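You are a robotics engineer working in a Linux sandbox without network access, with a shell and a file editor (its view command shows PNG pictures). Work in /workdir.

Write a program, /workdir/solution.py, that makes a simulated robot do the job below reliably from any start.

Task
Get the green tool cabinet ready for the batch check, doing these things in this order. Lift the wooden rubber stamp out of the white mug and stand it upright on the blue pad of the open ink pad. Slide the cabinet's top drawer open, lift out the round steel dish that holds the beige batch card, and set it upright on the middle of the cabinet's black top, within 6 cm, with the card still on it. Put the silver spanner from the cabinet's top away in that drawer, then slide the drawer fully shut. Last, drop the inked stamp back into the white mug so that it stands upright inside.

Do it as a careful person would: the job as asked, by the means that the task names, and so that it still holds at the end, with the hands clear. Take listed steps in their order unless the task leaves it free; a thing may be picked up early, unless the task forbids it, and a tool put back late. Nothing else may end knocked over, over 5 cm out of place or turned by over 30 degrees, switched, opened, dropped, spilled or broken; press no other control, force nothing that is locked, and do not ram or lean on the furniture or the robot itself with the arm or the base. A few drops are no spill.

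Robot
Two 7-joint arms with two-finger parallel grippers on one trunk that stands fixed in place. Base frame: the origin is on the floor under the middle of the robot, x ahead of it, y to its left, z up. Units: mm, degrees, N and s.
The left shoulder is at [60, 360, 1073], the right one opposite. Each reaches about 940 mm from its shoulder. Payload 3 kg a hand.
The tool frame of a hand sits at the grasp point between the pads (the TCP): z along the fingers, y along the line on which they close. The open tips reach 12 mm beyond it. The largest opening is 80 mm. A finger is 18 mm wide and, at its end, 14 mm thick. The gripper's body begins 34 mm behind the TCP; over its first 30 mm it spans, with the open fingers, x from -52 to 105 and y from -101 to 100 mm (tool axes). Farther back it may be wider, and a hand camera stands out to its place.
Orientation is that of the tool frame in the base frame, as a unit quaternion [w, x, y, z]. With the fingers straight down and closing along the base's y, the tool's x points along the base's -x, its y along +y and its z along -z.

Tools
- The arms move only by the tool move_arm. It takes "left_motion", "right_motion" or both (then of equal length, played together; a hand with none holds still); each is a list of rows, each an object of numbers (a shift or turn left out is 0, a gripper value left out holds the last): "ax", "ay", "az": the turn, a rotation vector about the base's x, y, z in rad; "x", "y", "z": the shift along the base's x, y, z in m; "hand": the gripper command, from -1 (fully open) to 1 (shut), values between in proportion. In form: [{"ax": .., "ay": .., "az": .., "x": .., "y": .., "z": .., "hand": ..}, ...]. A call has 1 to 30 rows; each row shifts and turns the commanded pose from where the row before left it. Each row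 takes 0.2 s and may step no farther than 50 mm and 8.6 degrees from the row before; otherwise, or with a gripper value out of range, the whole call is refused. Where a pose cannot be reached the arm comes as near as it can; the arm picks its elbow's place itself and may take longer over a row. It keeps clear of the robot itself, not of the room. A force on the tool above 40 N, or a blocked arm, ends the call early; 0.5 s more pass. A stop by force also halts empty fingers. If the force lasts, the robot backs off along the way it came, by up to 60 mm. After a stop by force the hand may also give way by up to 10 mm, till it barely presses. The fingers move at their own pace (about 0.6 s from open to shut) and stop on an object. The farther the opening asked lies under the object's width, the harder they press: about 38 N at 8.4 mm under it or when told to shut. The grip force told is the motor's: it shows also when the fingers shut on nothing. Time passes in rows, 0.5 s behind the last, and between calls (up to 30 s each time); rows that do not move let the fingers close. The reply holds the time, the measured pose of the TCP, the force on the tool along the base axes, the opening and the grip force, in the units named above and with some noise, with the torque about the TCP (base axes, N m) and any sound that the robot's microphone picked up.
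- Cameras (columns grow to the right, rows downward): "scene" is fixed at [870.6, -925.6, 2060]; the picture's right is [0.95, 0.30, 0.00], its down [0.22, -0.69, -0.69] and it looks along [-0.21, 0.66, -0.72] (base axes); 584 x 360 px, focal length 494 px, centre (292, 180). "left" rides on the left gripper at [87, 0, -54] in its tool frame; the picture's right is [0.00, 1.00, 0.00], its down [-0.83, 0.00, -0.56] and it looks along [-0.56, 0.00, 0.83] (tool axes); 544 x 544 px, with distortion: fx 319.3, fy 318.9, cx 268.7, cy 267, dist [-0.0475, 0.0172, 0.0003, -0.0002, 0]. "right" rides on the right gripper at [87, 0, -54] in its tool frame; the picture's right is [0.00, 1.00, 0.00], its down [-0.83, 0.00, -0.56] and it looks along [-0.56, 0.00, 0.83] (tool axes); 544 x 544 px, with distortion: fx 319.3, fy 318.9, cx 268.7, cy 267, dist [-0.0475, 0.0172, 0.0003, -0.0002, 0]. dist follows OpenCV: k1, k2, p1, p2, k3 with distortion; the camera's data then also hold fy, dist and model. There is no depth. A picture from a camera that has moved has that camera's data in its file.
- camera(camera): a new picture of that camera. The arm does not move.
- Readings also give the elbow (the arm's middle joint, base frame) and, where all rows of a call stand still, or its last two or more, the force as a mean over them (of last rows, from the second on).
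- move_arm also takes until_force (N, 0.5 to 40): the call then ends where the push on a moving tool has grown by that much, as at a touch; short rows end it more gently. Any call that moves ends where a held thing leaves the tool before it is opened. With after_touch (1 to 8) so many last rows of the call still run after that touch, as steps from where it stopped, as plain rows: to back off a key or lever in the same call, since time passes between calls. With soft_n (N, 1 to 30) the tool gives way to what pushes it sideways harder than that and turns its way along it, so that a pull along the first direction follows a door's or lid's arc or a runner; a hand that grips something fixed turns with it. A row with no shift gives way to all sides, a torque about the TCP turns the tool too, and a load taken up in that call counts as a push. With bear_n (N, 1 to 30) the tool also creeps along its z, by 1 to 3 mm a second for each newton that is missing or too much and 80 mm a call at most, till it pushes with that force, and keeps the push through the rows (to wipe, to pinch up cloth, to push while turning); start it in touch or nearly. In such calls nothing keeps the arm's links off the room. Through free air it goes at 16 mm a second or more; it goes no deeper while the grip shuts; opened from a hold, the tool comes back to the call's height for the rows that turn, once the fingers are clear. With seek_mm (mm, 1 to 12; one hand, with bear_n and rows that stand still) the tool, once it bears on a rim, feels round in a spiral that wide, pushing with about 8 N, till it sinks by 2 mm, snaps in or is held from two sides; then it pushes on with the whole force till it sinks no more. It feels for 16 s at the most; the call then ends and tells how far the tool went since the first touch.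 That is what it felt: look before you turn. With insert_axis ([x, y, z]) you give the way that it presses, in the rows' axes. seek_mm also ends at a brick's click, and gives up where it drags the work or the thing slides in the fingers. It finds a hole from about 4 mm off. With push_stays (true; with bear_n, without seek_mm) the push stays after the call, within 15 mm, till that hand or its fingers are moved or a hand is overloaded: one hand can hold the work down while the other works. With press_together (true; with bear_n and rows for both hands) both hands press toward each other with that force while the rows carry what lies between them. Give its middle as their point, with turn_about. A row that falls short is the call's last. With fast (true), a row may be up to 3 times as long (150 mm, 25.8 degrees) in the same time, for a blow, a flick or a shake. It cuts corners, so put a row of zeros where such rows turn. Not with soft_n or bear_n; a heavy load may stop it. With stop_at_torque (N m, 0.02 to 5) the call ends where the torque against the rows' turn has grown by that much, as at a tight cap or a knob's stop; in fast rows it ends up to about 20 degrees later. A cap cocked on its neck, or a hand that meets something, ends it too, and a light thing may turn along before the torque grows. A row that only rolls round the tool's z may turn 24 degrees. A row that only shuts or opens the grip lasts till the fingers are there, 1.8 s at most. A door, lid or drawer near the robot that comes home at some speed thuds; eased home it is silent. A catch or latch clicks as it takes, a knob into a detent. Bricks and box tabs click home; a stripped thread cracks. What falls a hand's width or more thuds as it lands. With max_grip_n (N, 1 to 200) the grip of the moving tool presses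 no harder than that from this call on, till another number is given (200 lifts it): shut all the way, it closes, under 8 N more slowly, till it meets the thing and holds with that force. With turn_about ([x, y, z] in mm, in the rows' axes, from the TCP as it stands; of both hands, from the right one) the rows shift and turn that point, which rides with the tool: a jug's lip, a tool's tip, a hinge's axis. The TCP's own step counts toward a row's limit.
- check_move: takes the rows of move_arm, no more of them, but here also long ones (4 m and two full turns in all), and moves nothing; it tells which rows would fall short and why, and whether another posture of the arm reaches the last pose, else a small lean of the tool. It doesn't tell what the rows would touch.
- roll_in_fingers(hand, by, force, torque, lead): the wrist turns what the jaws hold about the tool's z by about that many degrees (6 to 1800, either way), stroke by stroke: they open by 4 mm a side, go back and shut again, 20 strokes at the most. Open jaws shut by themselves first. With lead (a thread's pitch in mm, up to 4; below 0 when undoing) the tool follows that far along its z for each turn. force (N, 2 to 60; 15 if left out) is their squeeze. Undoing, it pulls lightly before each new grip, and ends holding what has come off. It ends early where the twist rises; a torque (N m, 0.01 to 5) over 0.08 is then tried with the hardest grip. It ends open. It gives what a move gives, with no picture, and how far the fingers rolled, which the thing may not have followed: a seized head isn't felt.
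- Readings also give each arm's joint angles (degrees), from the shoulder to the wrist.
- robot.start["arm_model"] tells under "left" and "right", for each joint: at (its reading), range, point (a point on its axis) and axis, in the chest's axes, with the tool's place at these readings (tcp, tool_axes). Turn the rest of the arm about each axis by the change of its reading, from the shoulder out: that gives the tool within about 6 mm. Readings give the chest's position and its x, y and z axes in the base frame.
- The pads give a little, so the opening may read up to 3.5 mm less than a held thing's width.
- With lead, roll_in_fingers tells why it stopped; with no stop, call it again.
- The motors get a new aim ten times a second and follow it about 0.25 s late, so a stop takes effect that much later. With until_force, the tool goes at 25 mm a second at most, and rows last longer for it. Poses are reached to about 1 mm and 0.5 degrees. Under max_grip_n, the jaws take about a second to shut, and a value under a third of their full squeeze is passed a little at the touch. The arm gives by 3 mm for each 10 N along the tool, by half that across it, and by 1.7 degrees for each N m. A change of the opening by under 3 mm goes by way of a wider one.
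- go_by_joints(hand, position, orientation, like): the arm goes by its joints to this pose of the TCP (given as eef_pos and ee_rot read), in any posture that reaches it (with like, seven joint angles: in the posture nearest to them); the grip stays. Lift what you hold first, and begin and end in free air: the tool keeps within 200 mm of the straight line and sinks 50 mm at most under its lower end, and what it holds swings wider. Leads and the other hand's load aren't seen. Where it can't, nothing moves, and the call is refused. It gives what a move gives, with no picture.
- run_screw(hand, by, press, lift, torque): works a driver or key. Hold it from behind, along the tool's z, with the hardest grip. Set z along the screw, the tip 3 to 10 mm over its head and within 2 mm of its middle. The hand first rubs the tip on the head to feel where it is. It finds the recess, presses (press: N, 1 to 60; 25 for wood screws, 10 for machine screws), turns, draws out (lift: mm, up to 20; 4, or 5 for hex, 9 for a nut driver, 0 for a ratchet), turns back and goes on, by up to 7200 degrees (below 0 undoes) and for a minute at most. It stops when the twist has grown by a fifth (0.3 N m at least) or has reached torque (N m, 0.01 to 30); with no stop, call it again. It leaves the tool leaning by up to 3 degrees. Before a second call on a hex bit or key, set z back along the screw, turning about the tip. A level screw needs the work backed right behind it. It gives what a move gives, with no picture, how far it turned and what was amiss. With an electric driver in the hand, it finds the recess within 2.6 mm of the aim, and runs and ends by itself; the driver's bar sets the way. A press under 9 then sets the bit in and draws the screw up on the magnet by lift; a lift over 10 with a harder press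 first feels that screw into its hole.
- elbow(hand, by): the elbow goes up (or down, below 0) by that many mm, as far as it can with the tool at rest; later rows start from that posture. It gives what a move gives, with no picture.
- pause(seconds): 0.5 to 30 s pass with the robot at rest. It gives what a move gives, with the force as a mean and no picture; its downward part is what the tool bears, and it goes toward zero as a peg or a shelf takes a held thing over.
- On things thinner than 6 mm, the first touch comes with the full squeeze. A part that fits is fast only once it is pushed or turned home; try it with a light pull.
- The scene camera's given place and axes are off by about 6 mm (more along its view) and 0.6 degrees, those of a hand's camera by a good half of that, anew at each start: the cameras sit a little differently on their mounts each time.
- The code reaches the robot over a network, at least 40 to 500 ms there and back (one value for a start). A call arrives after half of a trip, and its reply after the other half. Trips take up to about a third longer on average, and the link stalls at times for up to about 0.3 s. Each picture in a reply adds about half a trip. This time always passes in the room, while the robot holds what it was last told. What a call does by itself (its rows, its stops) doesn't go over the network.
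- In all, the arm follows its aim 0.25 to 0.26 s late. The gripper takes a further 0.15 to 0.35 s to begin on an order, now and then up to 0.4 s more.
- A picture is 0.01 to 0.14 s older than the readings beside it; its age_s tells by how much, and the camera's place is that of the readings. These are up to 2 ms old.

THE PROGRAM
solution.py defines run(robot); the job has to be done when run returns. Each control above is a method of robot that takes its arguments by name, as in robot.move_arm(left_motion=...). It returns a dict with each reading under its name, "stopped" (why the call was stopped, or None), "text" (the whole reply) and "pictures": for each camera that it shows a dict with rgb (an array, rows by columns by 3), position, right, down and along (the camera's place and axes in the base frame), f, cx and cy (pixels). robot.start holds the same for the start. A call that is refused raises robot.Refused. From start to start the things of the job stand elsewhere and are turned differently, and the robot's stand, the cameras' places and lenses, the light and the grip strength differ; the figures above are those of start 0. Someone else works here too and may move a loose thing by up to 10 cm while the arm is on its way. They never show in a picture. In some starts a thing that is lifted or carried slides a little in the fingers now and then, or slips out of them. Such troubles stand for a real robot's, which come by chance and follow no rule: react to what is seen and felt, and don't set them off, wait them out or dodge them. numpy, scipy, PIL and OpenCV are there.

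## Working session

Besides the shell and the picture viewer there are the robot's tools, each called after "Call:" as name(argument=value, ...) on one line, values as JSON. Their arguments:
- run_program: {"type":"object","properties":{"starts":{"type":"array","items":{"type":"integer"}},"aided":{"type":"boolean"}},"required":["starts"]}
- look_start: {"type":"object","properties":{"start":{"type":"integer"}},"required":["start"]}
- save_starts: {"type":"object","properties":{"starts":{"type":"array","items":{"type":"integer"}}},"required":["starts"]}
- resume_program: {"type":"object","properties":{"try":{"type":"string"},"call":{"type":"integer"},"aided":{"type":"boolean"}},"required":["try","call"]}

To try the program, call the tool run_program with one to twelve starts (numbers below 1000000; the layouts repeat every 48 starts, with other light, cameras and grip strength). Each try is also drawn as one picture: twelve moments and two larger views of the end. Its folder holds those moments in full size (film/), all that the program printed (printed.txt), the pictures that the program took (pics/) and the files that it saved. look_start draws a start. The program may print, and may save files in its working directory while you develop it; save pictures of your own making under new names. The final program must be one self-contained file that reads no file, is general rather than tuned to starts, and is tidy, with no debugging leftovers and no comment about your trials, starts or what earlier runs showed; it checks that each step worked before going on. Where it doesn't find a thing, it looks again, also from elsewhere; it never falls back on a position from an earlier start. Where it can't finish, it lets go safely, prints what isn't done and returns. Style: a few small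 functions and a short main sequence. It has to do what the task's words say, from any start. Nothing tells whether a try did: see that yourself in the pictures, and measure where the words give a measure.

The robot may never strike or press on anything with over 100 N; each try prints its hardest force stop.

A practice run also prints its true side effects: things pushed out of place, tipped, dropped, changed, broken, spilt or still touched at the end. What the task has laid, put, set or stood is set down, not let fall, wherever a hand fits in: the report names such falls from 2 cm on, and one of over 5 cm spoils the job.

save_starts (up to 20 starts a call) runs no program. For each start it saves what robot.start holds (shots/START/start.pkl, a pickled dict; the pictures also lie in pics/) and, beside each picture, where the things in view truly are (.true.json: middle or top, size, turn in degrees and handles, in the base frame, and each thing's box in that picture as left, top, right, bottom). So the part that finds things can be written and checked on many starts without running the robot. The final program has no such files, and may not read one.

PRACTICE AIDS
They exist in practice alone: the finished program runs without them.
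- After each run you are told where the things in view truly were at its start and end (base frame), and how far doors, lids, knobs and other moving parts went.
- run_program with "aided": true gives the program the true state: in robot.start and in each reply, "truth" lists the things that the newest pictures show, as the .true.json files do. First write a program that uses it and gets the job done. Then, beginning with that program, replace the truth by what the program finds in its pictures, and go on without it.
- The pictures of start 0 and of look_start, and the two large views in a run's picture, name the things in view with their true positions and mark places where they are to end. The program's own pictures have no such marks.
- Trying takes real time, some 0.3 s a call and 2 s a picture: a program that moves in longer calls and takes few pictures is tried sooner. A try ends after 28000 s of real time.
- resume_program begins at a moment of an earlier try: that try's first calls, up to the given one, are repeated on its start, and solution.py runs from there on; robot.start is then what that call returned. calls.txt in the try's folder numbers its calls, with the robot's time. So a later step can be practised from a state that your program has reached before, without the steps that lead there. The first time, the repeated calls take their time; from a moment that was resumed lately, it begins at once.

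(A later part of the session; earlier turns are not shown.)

```bash
cd /workdir && ls && wc -l src/* && cat src/a_head.py
```

```text
dev
pics
runs
shots
solution.py
src
src_aided_bak
src_bak2
start0
  109 src/a_head.py
  365 src/b_eyes.py
  177 src/c_arm.py
  250 src/d_plan.py
  334 src/e_job.py
 1235 total
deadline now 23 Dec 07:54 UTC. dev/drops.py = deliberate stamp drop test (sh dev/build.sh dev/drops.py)
"""Get the tool cabinet ready for the batch check.

Lengths are in mm, angles in degrees.  Poses are 4 x 4 matrices in the cabinet's frame: the origin
is on the floor under the middle of the top, x points to the wall, y to the left and z up.  A
thing's own origin is the middle of its foot.
"""
from collections import namedtuple
from itertools import islice, product

import cv2
import numpy as np
from scipy.optimize import minimize
from scipy.spatial.transform import Rotation

# The cabinet
TOP, RIM, RAIL, FLOOR = 960, 972, 931, 852      # heights: mat, its rim, the top's underside, drawer floor
MAT = np.array([220, 330])                      # half sizes of the black mat
FACE, WALL = -230, 238                          # x of the cabinet's front and of the wall behind it
LIP, PULL, PULL_TOP = -262, 916, 928            # the pull: x of its lip when shut, its middle and top height
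INSIDE_FRONT, INSIDE_SIDE = -210, 300
AJAR, TRAVEL = 170, 365                         # how far the drawer is drawn by its pull, and in all

# The things
KNOB, MUG_FLOOR, MUG_HEIGHT, PAD_HEIGHT, CARD_HEIGHT = 62, 4, 80, 14, 14


class Failed(Exception):
    """A step that can't be finished."""


# ------------------------------------------------------------------------------------- geometry

def at(x=0, y=0, z=0, yaw=0):
    pose = turn("z", yaw)
    pose[:3, 3] = x, y, z
    return pose


def turn(axis, angle):
    pose = np.eye(4)
    pose[:3, :3] = Rotation.from_euler(axis, angle, degrees=True).as_matrix()
    return pose


def hand_down(azimuth=0, lean=0, roll=0):
    """Fingers down, leaning toward the azimuth; at roll 0 the camera is on the low, near side."""
    return turn("z", azimuth) @ turn("y", 180 - lean) @ turn("z", roll)


def shifted(poses, by):
    poses = np.array(poses)
    poses[..., :3, 3] += by
    return poses


def raised(pose, height):
    return shifted(pose, [0, 0, height - pose[2, 3]])


def placed(poses, points):
    """Points given in the frame of each pose, in the outer frame."""
    return np.asarray(points, float) @ np.swapaxes(poses[..., :3, :3], -1, -2) + poses[..., None, :3, 3]


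def yaw_of(pose):
    return np.degrees(np.arctan2(pose[1, 0], pose[0, 0]))


def gap(a, b):
    return np.linalg.norm(a[:3, 3] - b[:3, 3])


def change(a, b):
    """How far apart two poses of a small thing are, its turn included."""
    return gap(a, b) + 25 * np.linalg.norm(a[:3, :3] - b[:3, :3])


def unit(v):
    return v / np.linalg.norm(v, axis=-1, keepdims=True)


def grid(*axes):
    return np.array(list(product(*axes)), float)


def ring(radius, z=0, count=16):
    a = np.arange(count) * 2 * np.pi / count
    return np.c_[radius * np.cos(a), radius * np.sin(a), np.full(count, z)]


def box(x0, x1, y0, y1, z0, z1):
    return (x0 + x1) / 2, (y0 + y1) / 2, (z0 + z1) / 2, (x1 - x0) / 2, (y1 - y0) / 2, (z1 - z0) / 2, 0


def cylinder(centre, radius, z0, z1):
    return centre[0], centre[1], (z0 + z1) / 2, 0, 0, (z1 - z0) / 2, radius


def clearance(points, solids):
    """Distance of each set of points (..., n, 3) from the nearest solid; below 0 inside one."""
    x, y, z = np.ascontiguousarray(np.moveaxis(points, -1, 0), np.float32)
    least = np.full(points.shape[:-2], np.inf)
    for cx, cy, cz, hx, hy, hz, radius in np.array(solids, np.float32):
        dx, dy, dz = abs(x - cx) - hx, abs(y - cy) - hy, abs(z - cz) - hz
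        side = np.sqrt(dx.clip(0) ** 2 + dy.clip(0) ** 2) + np.maximum(dx, dy).clip(None, 0) - radius
        distance = np.sqrt(side.clip(0) ** 2 + dz.clip(0) ** 2) + np.maximum(side, dz).clip(None, 0)
        least = np.minimum(least, distance.min(-1))
    return least
```

```bash
cd /workdir && cat src/b_eyes.py
```

```text
# --------------------------------------------------------------------------------------- seeing
# A shape is a table of points on a thing's edges: x, y, z, the outward normal, the colour on the
# inner side, and whether the point counts only while it lies on the silhouette.

DARK, BRIGHT, GREY, BLUE, WOOD, CARD = range(6)
FINGER_TIPS = 0.22                              # the slope of the ray under which the fingers hide a hand's view


def colour_maps(rgb, mat):
    """How much each pixel is of each colour, judged against the colour of the black mat."""
    def above(value, limit, blur):
        return ((value - limit) / blur + 0.5).clip(0, 1)

    r, g, b = np.moveaxis(np.log((rgb + 4) / (mat + 4)), -1, 0)
    light, green = np.exp((r + g + b) / 3), above(g - (r + b) / 2, 0.15, 0.14)
    wood = above(r - g, 0.18, 0.1) * above(r - b, 0.4, 0.24)
    card = above(r - b, 0.17, 0.14) * above(light, 2, 1) * (1 - wood) * (1 - green)
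    plain = 1 - np.max([green, above(b - r, 0.2, 0.2), wood], 0)
    return np.float32([plain * above(-light, -1.9, 1), plain * (1 - card) * above(light, 2, 1.4),
                       plain * above(-abs(light - 1.8), -0.6, 0.4), above(b - r, 0.55, 0.5) * (1 - green), wood, card])


def edge(points, normals, colour, smooth=0, apart=0):
    points, normals = np.broadcast_arrays(np.array(points, float), unit(np.array(normals, float)))
    return np.c_[points, normals, np.tile([colour, smooth, apart], (len(points), 1))]


def rectangle(half_x, half_y, z, colour, step):
    xs, ys = (np.linspace(-half, half, 4 * round(half / step) + 1)[1::2] for half in (half_x, half_y))
    return np.vstack([edge(grid(xs, [s * half_y], [z]), [0, s, 0], colour) for s in (-1, 1)]
                     + [edge(grid([s * half_x], ys, [z]), [s, 0, 0], colour) for s in (-1, 1)])


def circle(radius, z, colour, count, outward=1, x=0):
    return edge(ring(radius, z, count) + [x, 0, 0], ring(outward, 0, count), colour)


def turned(profile, colour, count):
    """A surface turned on a lathe, through points (radius, height) from the bottom up."""
    slopes = np.gradient(np.array(profile, float), axis=0)
    return np.vstack([edge(ring(radius, z, count), ring(up, -out, count), colour, 1)
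                      for (radius, z), (out, up) in zip(profile, slopes)])


def block(half, z, colour):
    """The twelve rounded edges of a block."""
    edges = []
    for axis, a, b, angle in product(range(3), (-1, 1), (-1, 1), np.radians([15, 45, 75])):
        normal, (long, wide, high) = np.array([0, a * np.cos(angle), b * np.sin(angle)]), np.roll(half, -axis)
        points = grid(np.linspace(-long, long, round(long / 3) + 1)[1:-1], [a * (wide - 2)], [b * (high - 2)])
        edges.append(edge(np.roll(points + 2 * normal, axis, 1) + [0, 0, z], np.roll(normal, axis), colour, 1))
    return np.vstack(edges)


def mug_shape():
    handle = []
    for angle in np.radians(range(-60, 61, 15)):
        out = np.array([np.cos(angle), 0, np.sin(angle)])
        normals = ring(1, count=12)[:, :2] @ [out, [0, 1, 0]]
        handle.append(edge([45, 0, 48] + out * [28, 0, 24] + normals * [3, 6.5, 3], normals, BRIGHT, 1))
    wall = turned([(35, 0), (39, 1), (41.5, 4), (42.5, 10), (42.5, 25), (42.5, 40), (42.5, 55)], BRIGHT, 36)
    return np.vstack([circle(40.8, 79, BRIGHT, 54), wall, *handle])


def spanner_shape():
    shaft = [edge([[x, s * (7.6 + x / 70), 3.5] for x in range(-54, 55, 9)], [0, s, 0], BRIGHT) for s in (-1, 1)]
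    return np.vstack([*shaft, circle(15.5, 3, BRIGHT, 12, x=73)[[2, 3, 4, 8, 9, 10]], edge([[68, 0, 3]], [1, 0, 0], BRIGHT),
                      circle(11.5, 7, BRIGHT, 10, x=-76)[2:9], circle(6.5, 8, BRIGHT, 4, -1, x=-76)])


def dish_shape():
    card = rectangle(63.7, 38.3, CARD_HEIGHT, CARD, 6)
    return np.vstack([card[np.hypot(card[:, 0], card[:, 1]) > 54], circle(55.3, 35, DARK, 36, -1)])


BASE = np.array([30, 14.6, 8.1])                # half sizes of the stamp's block
STAMP_HANDLE = [(7.3, 17), (7, 26), (6.4, 35), (10, 45), (14.2, 54), (15.7, 61), (14.2, 67), (10.5, 71.5), (6, 74), (1, 75)]
STAMP_PARTS = [np.vstack([grid(*[(-half, half) for half in BASE - 3 + extra]) for extra in 3 * np.eye(3)]) + [0, 0, 9.5],
               *[np.vstack([ring(*point) for point in part]) for part in (STAMP_HANDLE[:3], STAMP_HANDLE[2:])]]


def stamp_shape():
    return np.vstack([block(BASE, 9.5, WOOD), turned(STAMP_HANDLE[1:], WOOD, 18)])


def pad_shape():
    return np.vstack([rectangle(50.5, 31.5, 0, BLUE, 8), *[edge(grid(range(-36, 37, 18), [0], [-4]), [0, -1, 0], GREY, apart=y) for y in (58, 82)]])


def rim_shape(eye):
    """Where the mat ends, seen from a point: the near parts of the rim hide a strip of it."""
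    shape = rectangle(*MAT, TOP, DARK, 25)
    shape[((eye - shape[:, :3]) * shape[:, 3:6]).sum(1) > 0, 2] = RIM - 3
    return shape


# For each thing: its shape; a colour that shows within some mm of its axis at some height; the step
# between the turns tried; the least match; and the ways it can rest.
Looks = namedtuple("Looks", "shape colour spread height step least rests")
LOOKS = {"dish": Looks(dish_shape(), CARD, 42, CARD_HEIGHT, 10, 0.3, [at()]),
         "mug": Looks(mug_shape(), BRIGHT, 24, 45, 20, 0.35, [at()]),
         "pad": Looks(pad_shape(), BLUE, 30, 0, 10, 0.35, [at(z=PAD_HEIGHT)]),
         "spanner": Looks(spanner_shape(), BRIGHT, 0, 4, 6, 0.48, [at()]),
         "stamp": Looks(stamp_shape(), WOOD, 0, KNOB, 15, 0.5,
                        [at(), at(z=16) @ turn("x", 89), at(z=35.4) @ turn("y", 108)])}
FINGER_EDGES = np.vstack([edge([*grid([7.7], [s * 49.8], range(-1, 12, 2)), *grid(range(-7, 6, 2), [s * 49], [-4.5])],
                               [0, s, 0], DARK) for s in (-1, 1)])


def climb(score, pose, steps, pivot=0):
    """The best pose near a given one, and its score.  The steps say what may change: shifts along x and y,
    a turn about z, a shift along z, turns about x and y; the turns are about a point on the pose's z axis."""
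    centre = (pose @ [0, 0, pivot, 1])[:3]

    def changed(by):
        by, spin = np.r_[by, np.zeros(6 - len(by))], np.eye(4)
        spin[:3, :3] = Rotation.from_rotvec(np.radians(by[[4, 5, 2]])).as_matrix()
        return shifted(spin @ shifted(pose, -centre), centre + by[[0, 1, 3]])

    simplex = np.vstack([np.zeros(len(steps)), np.diag(steps)])
    found = minimize(lambda by: -score(changed(by)[None])[0], simplex[0], method="Nelder-Mead",
                     options=dict(initial_simplex=simplex, xatol=0.1, fatol=1e-3, maxfev=80 * len(steps)))
    return changed(found.x), -found.fun


def camera_pose(picture):
    return np.vstack([np.column_stack([picture[key] for key in ("right", "down", "along", "position")]), [0, 0, 0, 1]])


class View:
    """A picture freed of distortion and sorted into colours, and the pose of its camera."""

    def __init__(self, picture, pose):
        self.pose = pose
        self.lens = np.array([[picture["f"], 0, picture["cx"]], [0, picture.get("fy", picture["f"]), picture["cy"]], [0, 0, 1]])
        self.rgb = cv2.GaussianBlur(np.float32(cv2.undistort(picture["rgb"], self.lens, picture.get("dist"))), (0, 0), 0.6)
        rows, columns = np.indices(self.rgb.shape[:2])
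        self.rays = np.dstack([columns, rows, np.ones_like(rows)]) @ np.linalg.inv(self.lens).T
        self.clear = self.rays[..., 1] < (FINGER_TIPS if "dist" in picture else 1)

    def balance(self, where=True):
        """Take the darker of the colourless pixels in some part of the picture for the mat's black."""
        logs = np.log(self.rgb + 4)
        grey = (np.ptp(logs, axis=2) < 0.35) & (logs[..., 1] - logs[..., 0] < 0.1)
        grey &= where if (grey & where).sum() > 3000 else True
        grey &= logs.mean(2) < np.percentile(logs.mean(2)[grey], 10) + 0.5
        self.maps = colour_maps(self.rgb, np.median(self.rgb[grey], 0))

    def ground(self, height):
        """For each pixel, x and y of what it shows if that lies at this height."""
        rays = np.moveaxis(self.rays @ self.pose[:3, :3].T, -1, 0)
        return self.pose[:2, 3, None, None] + rays[:2] * (height - self.pose[2, 3]) / rays[2].clip(None, -1e-3)

    def share(self, points):
        """The share of the points that lie in the clear part of the picture."""
        x, y, depth = placed(np.linalg.inv(self.pose), points).T
        return np.mean((abs(x) < 0.84 * depth) & (y > -0.84 * depth) & (y < FINGER_TIPS * depth))

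    def cover(self, pose, *parts):
        """The pixels that some convex parts of a thing take up."""
        canvas = np.zeros(self.clear.shape, np.uint8)
        for points in parts:
            seen = placed(np.linalg.inv(self.pose) @ pose, points) @ self.lens.T
            cv2.fillConvexPoly(canvas, cv2.convexHull(np.int32(8 * seen[:, :2] / seen[:, 2:].clip(20))), 1, shift=3)
        return canvas.view(bool)

    def stamp_matcher(self, near, visible):
        """A function that tells for poses of the stamp how well its silhouette fills the wood in the picture;
        covering white, which may be its label, costs less than covering anything else."""
        wood = self.maps[WOOD] * visible
        label = cv2.morphologyEx(self.maps[[WOOD, BRIGHT, CARD]].max(0), cv2.MORPH_CLOSE, np.ones((5, 5))) * visible - wood
        total = wood[self.cover(near, grid((-60, 60), (-60, 60), (-25, 100)))].sum() + 30
        gain = 2 * wood - visible + 0.7 * label
        return lambda poses: np.array([gain[self.cover(pose, *STAMP_PARTS)].sum() / total for pose in poses])

    def matcher(self, shape, width, near, visible):
        """A function that tells for many poses how well the shape's edges lie on those in the picture."""
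        pixel = max(np.linalg.norm(near - self.pose[:3, 3]), 60) / self.lens[0, 0]
        width, height = max(width, 1.1 * pixel), len(self.clear)
        colours, layer = np.unique(shape[:, 6].astype(int), return_inverse=True)
        sheet = np.float32(np.vstack([np.where(visible, cv2.GaussianBlur(self.maps[colour], (0, 0), width / pixel), np.nan)
                                      for colour in colours]))
        points, normals, smooth = np.float32(shape[:, :3]), np.float32(shape[:, 3:6]), np.float32(shape[:, 7])
        probes = np.float32(np.c_[np.vstack([points + s * (width + shape[:, 8:]) * normals for s in (-1, 1)]), np.ones(2 * len(shape))])

        def match(poses):
            if len(poses) > 1000:
                return np.concatenate([match(half) for half in np.array_split(poses, 2)])
            seen = np.linalg.inv(self.pose) @ poses
            u, v, depth = np.moveaxis(np.float32(self.lens @ seen[:, :3]) @ probes.T, 1, 0)
            u, v = u / depth.clip(1), v / depth.clip(1)
            u[(v < 0) | (v > height - 1)] = -9
            values = cv2.remap(sheet, u, v + np.float32(np.tile(layer * height, 2)), cv2.INTER_LINEAR, borderValue=np.nan)
            contrast = np.nan_to_num(values[:, :len(shape)] - values[:, len(shape):])
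            eye = np.float32(np.linalg.inv(seen)[:, :3, 3])
            facing = (eye @ normals.T - (points * normals).sum(1)) / np.linalg.norm(eye - points.mean(0), axis=1)[:, None]
            weights = np.exp(-smooth * (facing / 0.22) ** 2)
            return (weights * contrast).sum(1) / weights.sum(1) / 0.68
        return match

    def search(self, looks, rest, visible, region, hint):
        """The best pose, with its match, of a thing that rests in a given way somewhere in a region."""
        key = (rest @ [0, 0, looks.height, 1])[:3]
        x, y = self.ground(key[2])
        hits = visible & region(x, y) & (self.maps[looks.colour] > 0.5)
        if hits.sum() < 20:
            return None, 0
        around = grid(*[range(-looks.spread, looks.spread + 1, 6)] * 2) @ [1, 1j]
        spots = np.unique(np.unique(6 * np.round((x[hits] + 1j * y[hits]) / 6))[:, None] + around[abs(around) <= looks.spread])
        turns = np.array([at(yaw=yaw) @ shifted(rest, -key * [1, 1, 0]) for yaw in range(0, 360, looks.step)])
        spots = np.c_[spots.real, spots.imag, np.zeros(len(spots))]
        rough = self.matcher(looks.shape, 4, np.median(spots, 0) + [0, 0, key[2]], visible)
        scores = np.array([rough(shifted(np.tile(pose, (len(spots), 1, 1)), spots)) for pose in turns])
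        best = scores.max(1)
        peaks = np.argsort(-best * (best >= np.maximum(np.roll(best, 1), np.roll(best, -1))))[:3]
        seeds = [shifted(turns[i], spots[scores[i].argmax()]) for i in peaks]
        seeds += [hint] if hint is not None and np.allclose(hint[2], rest[2], atol=0.5) else []
        fine = self.matcher(looks.shape, 1.3, seeds[0][:3, 3], visible)
        fits = [climb(fine, climb(rough, seed, [3, 3, 5], looks.height)[0], [1.5, 1.5, 2], looks.height) for seed in seeds]
        if looks.colour == WOOD:
            fits = [(pose, self.stamp_matcher(pose, visible)([pose])[0]) for pose, _ in fits]
        return max(((pose, (score + likeness(pose, hint)) * region(*(pose @ [0, 0, looks.height, 1])[:2]))
                    for pose, score in fits), key=lambda fit: fit[1])

    def search_stamp(self, wood, support):
        """The best pose, with its match, of a stamp that rests anyhow, its lowest point at about some height."""
        x, y = (np.median(values[wood]) for values in self.ground(support + 25))
        seeds = np.array([at(x, y, support + 25, yaw) @ turn(axis, tilt) @ at(z=-30)
                          for yaw, axis, tilt in product(range(0, 360, 30), "xy", (15, 50, 80, 105))])
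        match = self.stamp_matcher(at(x, y, support - 10), self.clear)

        def score_of(poses):
            return match(poses) - ((placed(poses, np.vstack(STAMP_PARTS))[..., 2].min(1) - support) / 45) ** 2

        fits = [climb(score_of, seeds[i], [4, 4, 12, 4, 12, 12], 30) for i in np.argsort(-match(seeds))[:4]]
        return climb(score_of, max(fits, key=lambda fit: fit[1])[0], [2, 2, 5, 2, 5, 5], 30)


def likeness(pose, hint):
    """The credit that a fit gets for agreeing with where the thing was last."""
    return 0 if hint is None else 0.04 * (gap(pose, hint) < 15) + 0.02 * (gap(pose, hint) < 110) * (pose * hint)[:3, :3].sum()


def camera_mount(start, hand):
    """How a hand's camera really sits, told by where its picture shows the open fingers."""
    picture = start["pictures"][hand]
    view, tool = View(picture, np.eye(4)), np.linalg.inv(camera_pose(picture)) @ tool_pose(start, hand)
    view.maps = -np.log(view.rgb.mean(2) + 4)[None]
    match = view.matcher(FINGER_EDGES, 0.7, tool[:3, 3], True)
    shifts = np.array([at(*by) for by in grid(range(-9, 10), range(-9, 10), range(-14, 15, 2))])
    shift = shifts[match(shifts @ tool).argmax()]
    return np.linalg.inv(climb(lambda poses: match(poses @ tool), shift, [0.5, 0.5, 0.3, 1])[0])


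def fit_cabinet(views, pose, widths):
    for width in widths:
        matches = [view.matcher(rim_shape((np.linalg.inv(pose) @ view.pose)[:3, 3]), width, pose[:3, 3] + [0, 0, TOP], view.clear)
                   for view in views]
        pose, score = climb(lambda poses: sum(match(poses) for match in matches), pose, [width, width, width / 5])
    return pose, score


class Eyes:
    """Finds the cabinet, and with the hands' cameras the things on and in it."""

    def __init__(self, robot, room):
        self.robot, self.room = robot, room
        self.mounts = {"scene": np.eye(4), **{hand: camera_mount(robot.start, hand) for hand in ("left", "right")}}
        self.views = [self.base_view(camera, picture) for camera, picture in robot.start["pictures"].items()]
        poses = np.array([at(x, y, 0, yaw) for x, y, yaw in grid(range(450, 1101, 25), range(-700, 701, 25), range(-75, 76, 5))])
        scores = sum(view.matcher(rectangle(*MAT, TOP + 6, DARK, 60), 20, [800, 0, TOP], view.clear)(poses) for view in self.views)
        self.cabinet = fit_cabinet(self.views, poses[scores.argmax()], (20, 10))[0]

    def base_view(self, camera, picture):
        view = View(picture, camera_pose(picture) @ self.mounts[camera])
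        view.balance()
        return view

    def picture(self, hand):
        return self.robot.camera(camera=hand)["pictures"][hand]

    def align(self, hand):
        """Fit the cabinet closely to a hand's view of its top; False if that shows too little of it."""
        pose, score = fit_cabinet([self.base_view(hand, self.picture(hand))], self.cabinet, (15, 5, 2))
        if score > 0.5:
            self.cabinet = pose
        return score > 0.5

    def view(self, hand):
        picture = self.picture(hand)
        view = View(picture, np.linalg.inv(self.cabinet) @ camera_pose(picture) @ self.mounts[hand])
        view.balance(on_mat(*view.ground(TOP)) & view.clear)
        return view

    def places(self, view, name, things):
        """Where to search for a thing: how it may rest, what of the picture shows that, the region, a weight."""
        out, visible = self.room.drawer, view.clear.copy()
        if name != "stamp":
            visible &= cv2.dilate(view.maps[WOOD], np.ones((9, 9))) < 0.5
            for other in {"dish", "mug"} & set(things) - {name}:
                visible &= ~view.cover(things[other], LOOKS[other].shape[:, :3])
        elif "mug" in things:
            mouth = view.cover(things["mug"], ring(41, MUG_HEIGHT))
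            yield at(z=TOP + MUG_FLOOR), visible & mouth, over(things["mug"], 15, 15), 1.15
            visible &= ~mouth
        for rest in LOOKS[name].rests:
            if name == "stamp" and "pad" in things:
                yield shifted(rest, [0, 0, TOP + PAD_HEIGHT]), visible, over(things["pad"], 58, 40), 1
                yield shifted(rest, [0, 0, TOP]), visible, lambda x, y: on_mat(x, y) & ~over(things["pad"], 68, 50)(x, y), 1
            else:
                yield shifted(rest, [0, 0, TOP]), visible, on_mat, 1
        if out > 50 and name in ("dish", "spanner"):
            x, y = view.ground(PULL_TOP)
            opening = (x > INSIDE_FRONT - out) & (abs(y) < INSIDE_SIDE) & (np.maximum(x, view.ground(RIM)[0]) < FACE)
            yield at(z=FLOOR), visible & opening, lambda x, y: abs(y) < INSIDE_SIDE, 1

    def odd_rests(self, view):
        """Fits, with their weights, of a stamp that leans on something or is caught on the mug."""
        wood = (view.maps[WOOD] > 0.5) & view.clear & over(at(), *MAT + 25)(*view.ground(TOP + 25))
        mug = self.room.things.get("mug", at(2000))
        if (wood & ~view.cover(mug, ring(44, MUG_HEIGHT))).sum() < 0.25 * wood.sum() + 100:
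            return []
        fits = [view.search_stamp(wood, support) for support in (TOP, TOP + MUG_HEIGHT - 30, TOP + MUG_HEIGHT)]
        return [(pose, score, 0.9) for pose, score in fits[:1] + [fit for fit in fits[1:] if gap(fit[0], mug @ at(z=70)) < 65]]

    def survey(self, view, *wanted, **held):
        """Note the poses of the wanted things, and of any other that has moved; returns the names of those seen."""
        things, seen = self.room.things, set()
        for name in (name for name in LOOKS if name not in held):
            fits = [(*view.search(LOOKS[name], *place, things.get(name)), weight)
                    for *place, weight in self.places(view, name, {**things, **held})]
            if name == "stamp" and name in wanted and max(score * weight for _, score, weight in fits) < 0.9:
                fits += self.odd_rests(view)
            pose, score, weight = max(fits, key=lambda fit: fit[1] * fit[2])
            score *= score > 0 and weight * view.share(placed(pose, LOOKS[name].shape[:, :3])) ** 2
            log("   see", name, round(score, 2), pose, name in wanted)
            if score > LOOKS[name].least + 0.1 * (name not in wanted):
                seen.add(name)
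                if name in wanted or name not in things or change(pose, things[name]) > 14:
                    things[name] = pose
        return seen

    def stamp_in_hand(self, view, expected):
        """The pose of the held stamp, which may have turned or tilted in the fingers."""
        match, knob = view.stamp_matcher(expected, np.ones_like(view.clear)), expected @ [0, 0, KNOB, 1]

        def score_of(poses):
            moved, tilted = (poses @ [0, 0, KNOB, 1] - knob) / 60, poses[:, :, 2] - expected[:, 2]
            return match(poses) - (moved ** 2 + 0.6 * tilted ** 2).sum(1) + 0.015 * (poses[:, :, 0] @ expected[:, 0] - 1)

        seeds = [climb(score_of, expected @ at(yaw=yaw), [2, 2, 15, 2, 8, 8], KNOB) for yaw in (0, -45, 45, 90)]
        pose, score = climb(score_of, max(seeds, key=lambda seed: seed[1])[0], [1, 1, 4, 1, 2, 2], KNOB)
        log('   held', round(score, 2), pose)
        return pose if score > 0.5 else expected


def over(pose, half_x, half_y):
    """A test for whether points lie over a rectangle."""
    (a, b, _, x0), (c, d, _, y0) = pose[:2]
    return lambda x, y: (abs(a * (x - x0) + c * (y - y0)) < half_x) & (abs(b * (x - x0) + d * (y - y0)) < half_y)


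on_mat = over(at(), *MAT)
```

```bash
cd /workdir && cat src/c_arm.py
```

```text
# ----------------------------------------------------------------------------------------- arms

HAND = np.vstack([
    grid([-19, 19], np.linspace(-100, 100, 9), [-34]), grid([-26, 26], np.linspace(-100, 100, 5), [-65, -95]),
    grid([-52], [-15, 15], [-45, -83]), grid([72, 109], [-15, 15], [-49, -83]), [[45, 0, -76]],
    ring(45, -105, 8), ring(60, -135, 8), ring(48, -170, 8)])
STRETCH = 719                                   # shoulder to wrist with the elbow straight
HIGH = 1220                                     # above this height the hands travel freely


def fingers(opening):
    """Points on the outside of the two fingers."""
    profile = (0, 11), (7, 11), (14.5, 11), (0, 2), (14.5, 2), (0, -6), (14.5, -6), (20, -16), (0, -26), (26, -26)
    return np.array([[x, side * (opening / 2 + y), z] for x, side, (y, z) in product((-9, 0, 9), (-1, 1), profile)])


class Arm:
    """One arm, moved by poses in the cabinet's frame."""

    def __init__(self, robot, name, cabinet):
        self.robot, self.name, self.side = robot, name, 1 if name == "left" else -1
        self.reply, self.parked = robot.start, False
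        self.cabinet, self.aim = np.eye(4), tool_pose(robot.start, name)
        self.refer_to(cabinet)

    def refer_to(self, cabinet):
        self.cabinet, self.aim = cabinet, np.linalg.inv(cabinet) @ self.cabinet @ self.aim
        self.shoulder = placed(np.linalg.inv(cabinet), [[60, 360 * self.side, 1073]])[0]

    def read(self, what):
        return self.reply[f"{self.name}_{what}"]

    def pose(self):
        return np.linalg.inv(self.cabinet) @ tool_pose(self.reply, self.name)

    def wrist(self, poses):
        """For tool poses: the wrist's place, the reach to spare, and the angle of the last joint."""
        x, z = poses[..., :3, 0], poses[..., :3, 2]
        out = poses[..., :3, 3] - 207 * z - self.shoulder
        across = unit(out - (out * z).sum(-1, keepdims=True) * z)
        out = out - 88 * across
        roll = np.degrees(np.arctan2(-(x * np.cross(z, across)).sum(-1), -(x * across).sum(-1)))
        return self.shoulder + out, STRETCH - np.linalg.norm(out, axis=-1), (225 - self.side * roll) % 360 - 225

    def slack(self, poses):
        """How far (mm or degrees) the poses are from the limits of the arm."""
        _, spare, roll = self.wrist(poses)
        return np.minimum.reduce([spare, STRETCH - spare - 300, 110 - roll, roll + 200])

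    def body(self, poses):
        """Points on the outside of the hand, the wrist and the forearm."""
        wrist = self.wrist(poses)[0]
        back = unit(self.shoulder - wrist)
        aside = unit(np.cross(back, [0, 0, 1]))
        under = [wrist + a * back + b * aside - [0, 0, 58] for a in (0, 70, 140) for b in (-80, -27, 27, 80)]
        return np.concatenate([placed(poses, HAND), np.stack(under, -2)], -2)

    def within_reach(self, pose):
        """The pose, drawn toward the shoulder as far as the reach asks."""
        while self.wrist(pose)[1] < 4:
            pose = shifted(pose, 2 * unit((self.shoulder - pose[:3, 3]) * [1, 1, 0]))
        return pose

    def rows(self, poses, step=45, swing=8):
        rows, last = [], self.aim
        for pose in poses:
            shift = pose[:3, 3] - last[:3, 3]
            spin = Rotation.from_matrix(pose[:3, :3] @ last[:3, :3].T).as_rotvec()
            count = int(max(np.linalg.norm(shift) / step, np.degrees(np.linalg.norm(spin)) / swing)) + 1
            values = np.r_[self.cabinet[:3, :3] @ shift / 1000, self.cabinet[:3, :3] @ spin] / count
            rows += [dict(zip(("x", "y", "z", "ax", "ay", "az"), values.tolist()))] * count
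            last = pose
        return rows

    def can_move(self, *poses):
        rows = self.rows(poses, step=1000, swing=170)
        return "fall short" not in self.robot.check_move(**{self.name + "_motion": rows})["text"]

    def move(self, *poses, step=45, **options):
        """Go through the poses in straight lines; False if the arm stopped or fell short."""
        rows, self.parked = self.rows(poses, step), False
        for first in range(0, len(rows), 30):
            self.reply = self.robot.move_arm(**{self.name + "_motion": rows[first:first + 30]}, **options)
            if self.reply["stopped"] or "out of reach" in self.reply["text"]:
                self.aim = self.pose()
                return False
        self.aim = poses[-1]
        return True

    def ease_to(self, pose, force):
        """Go the last bit slowly, making up for the arm's own error; returns the way left at a touch."""
        near, self.aim = self.aim, self.pose()
        self.move(near, pose, step=6, until_force=force)
        return gap(self.pose(), pose)

    def grip(self, opening):
        """Set the fingers; returns the width of what they hold."""
        for _ in range(3):
            self.reply = self.robot.move_arm(**{self.name + "_motion": [{"hand": 1 - opening / 40}]})
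            if not self.reply["stopped"]:
                break
            self.aim = self.pose()
            self.move(shifted(self.aim, [0, 0, 1]))
        return self.holds()

    def straddle(self, pose, opening):
        """Ease the open fingers round a thing; if their backs brush against something, narrow them and go on."""
        left = self.ease_to(pose, 4)
        if 2.5 < left < 12:
            self.grip(opening - 5)
            left = self.ease_to(pose, 4)
        return left < 4.5

    def holds(self):
        return self.read("opening") if self.read("finger_force") > 8 else 0

    def in_the_open(self, pose):
        """The pose, kept well off the wall and within reach."""
        return self.within_reach(shifted(pose, [min(WALL - 160 - pose[0, 3], 0), 0, 0]))

    def rise(self):
        if self.aim[2, 3] < HIGH - 1:
            self.move(self.in_the_open(raised(self.aim, HIGH)))

    def fly(self, pose):
        """Take the empty hand to a high pose, and the arm to its plain elbow-up posture."""
        self.rise()
        pose = self.in_the_open(pose)
        wrist, _, roll = self.wrist(pose)
        out = self.cabinet[:3, :3] @ (wrist - self.shoulder)
        goal = self.cabinet @ pose
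        try:
            self.reply = self.robot.go_by_joints(
                hand=self.name, position=goal[:3, 3].tolist(),
                orientation=np.roll(Rotation.from_matrix(goal[:3, :3]).as_quat(), 1).tolist(),
                like=[float(-self.side * np.degrees(np.arctan2(out[1], out[0]))), 20, 0, 80, 0, 80, float(roll)])
        except self.robot.Refused:
            return self.can_move(pose) and self.move(pose)
        self.aim, self.parked = self.pose() if self.reply["stopped"] else pose, False
        return not self.reply["stopped"]

    def lookout(self, target, azimuth):
        """A high pose from which the camera, facing about that way, has a point in the middle of its clear view."""
        spot = self.in_the_open(at(*target[:2], 1370, azimuth) @ at(-230) @ hand_down())[:3, 3]
        x, y, z = target - spot
        lean = np.clip(np.degrees(np.arctan2(np.hypot(x, y) + 87, 54 - z)) - 26, 0, 40)
        return at(*spot) @ hand_down(np.degrees(np.arctan2(y, x)), lean)

    def glide(self, goal, via):
        """Take the hand by way of a point to a pose, turning it the way round that the wrist allows."""
        start, spin = self.aim, Rotation.from_matrix((goal @ np.linalg.inv(self.aim))[:3, :3])
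        twist = (np.degrees(2 * np.arctan2(*spin.as_quat()[2:])) + 180) % 360 - 180
        swing = (Rotation.from_euler("z", -twist, degrees=True) * spin).as_rotvec()
        paths = []
        for angle in (twist, twist - 360 * np.sign(twist)):
            times = np.linspace(0, 1, 3 + 2 * int(max(abs(angle), 60 * np.linalg.norm(swing)) / 48))
            path = np.array([at(yaw=angle * t) for t in times])
            path[:, :3, :3] = path[:, :3, :3] @ Rotation.from_rotvec(times[:, None] * swing).as_matrix() @ start[:3, :3]
            path[:, :3, 3] = np.transpose([np.interp(times, (0, 0.5, 1), xs) for xs in zip(start[:3, 3], via, goal[:3, 3])])
            paths.append(path)
        path = min(paths, key=lambda poses: abs(np.diff(self.wrist(poses)[2])).sum())
        keep = self.in_the_open if abs(twist) + 60 * np.linalg.norm(swing) > 30 else self.within_reach
        return self.move(*map(keep, path[1:-1]), goal, step=30)

    def park(self):
        if not self.parked:
            azimuth = 25 * self.side - yaw_of(self.cabinet)
            self.parked = self.fly(at(*self.shoulder[:2], 1350, azimuth) @ at(480) @ hand_down())


def tool_pose(reply, hand):
    """A hand's measured pose in the base frame."""
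    pose = at(*reply[hand + "_eef_pos"])
    pose[:3, :3] = Rotation.from_quat(np.roll(reply[hand + "_ee_rot"], -1)).as_matrix()
    return pose
```

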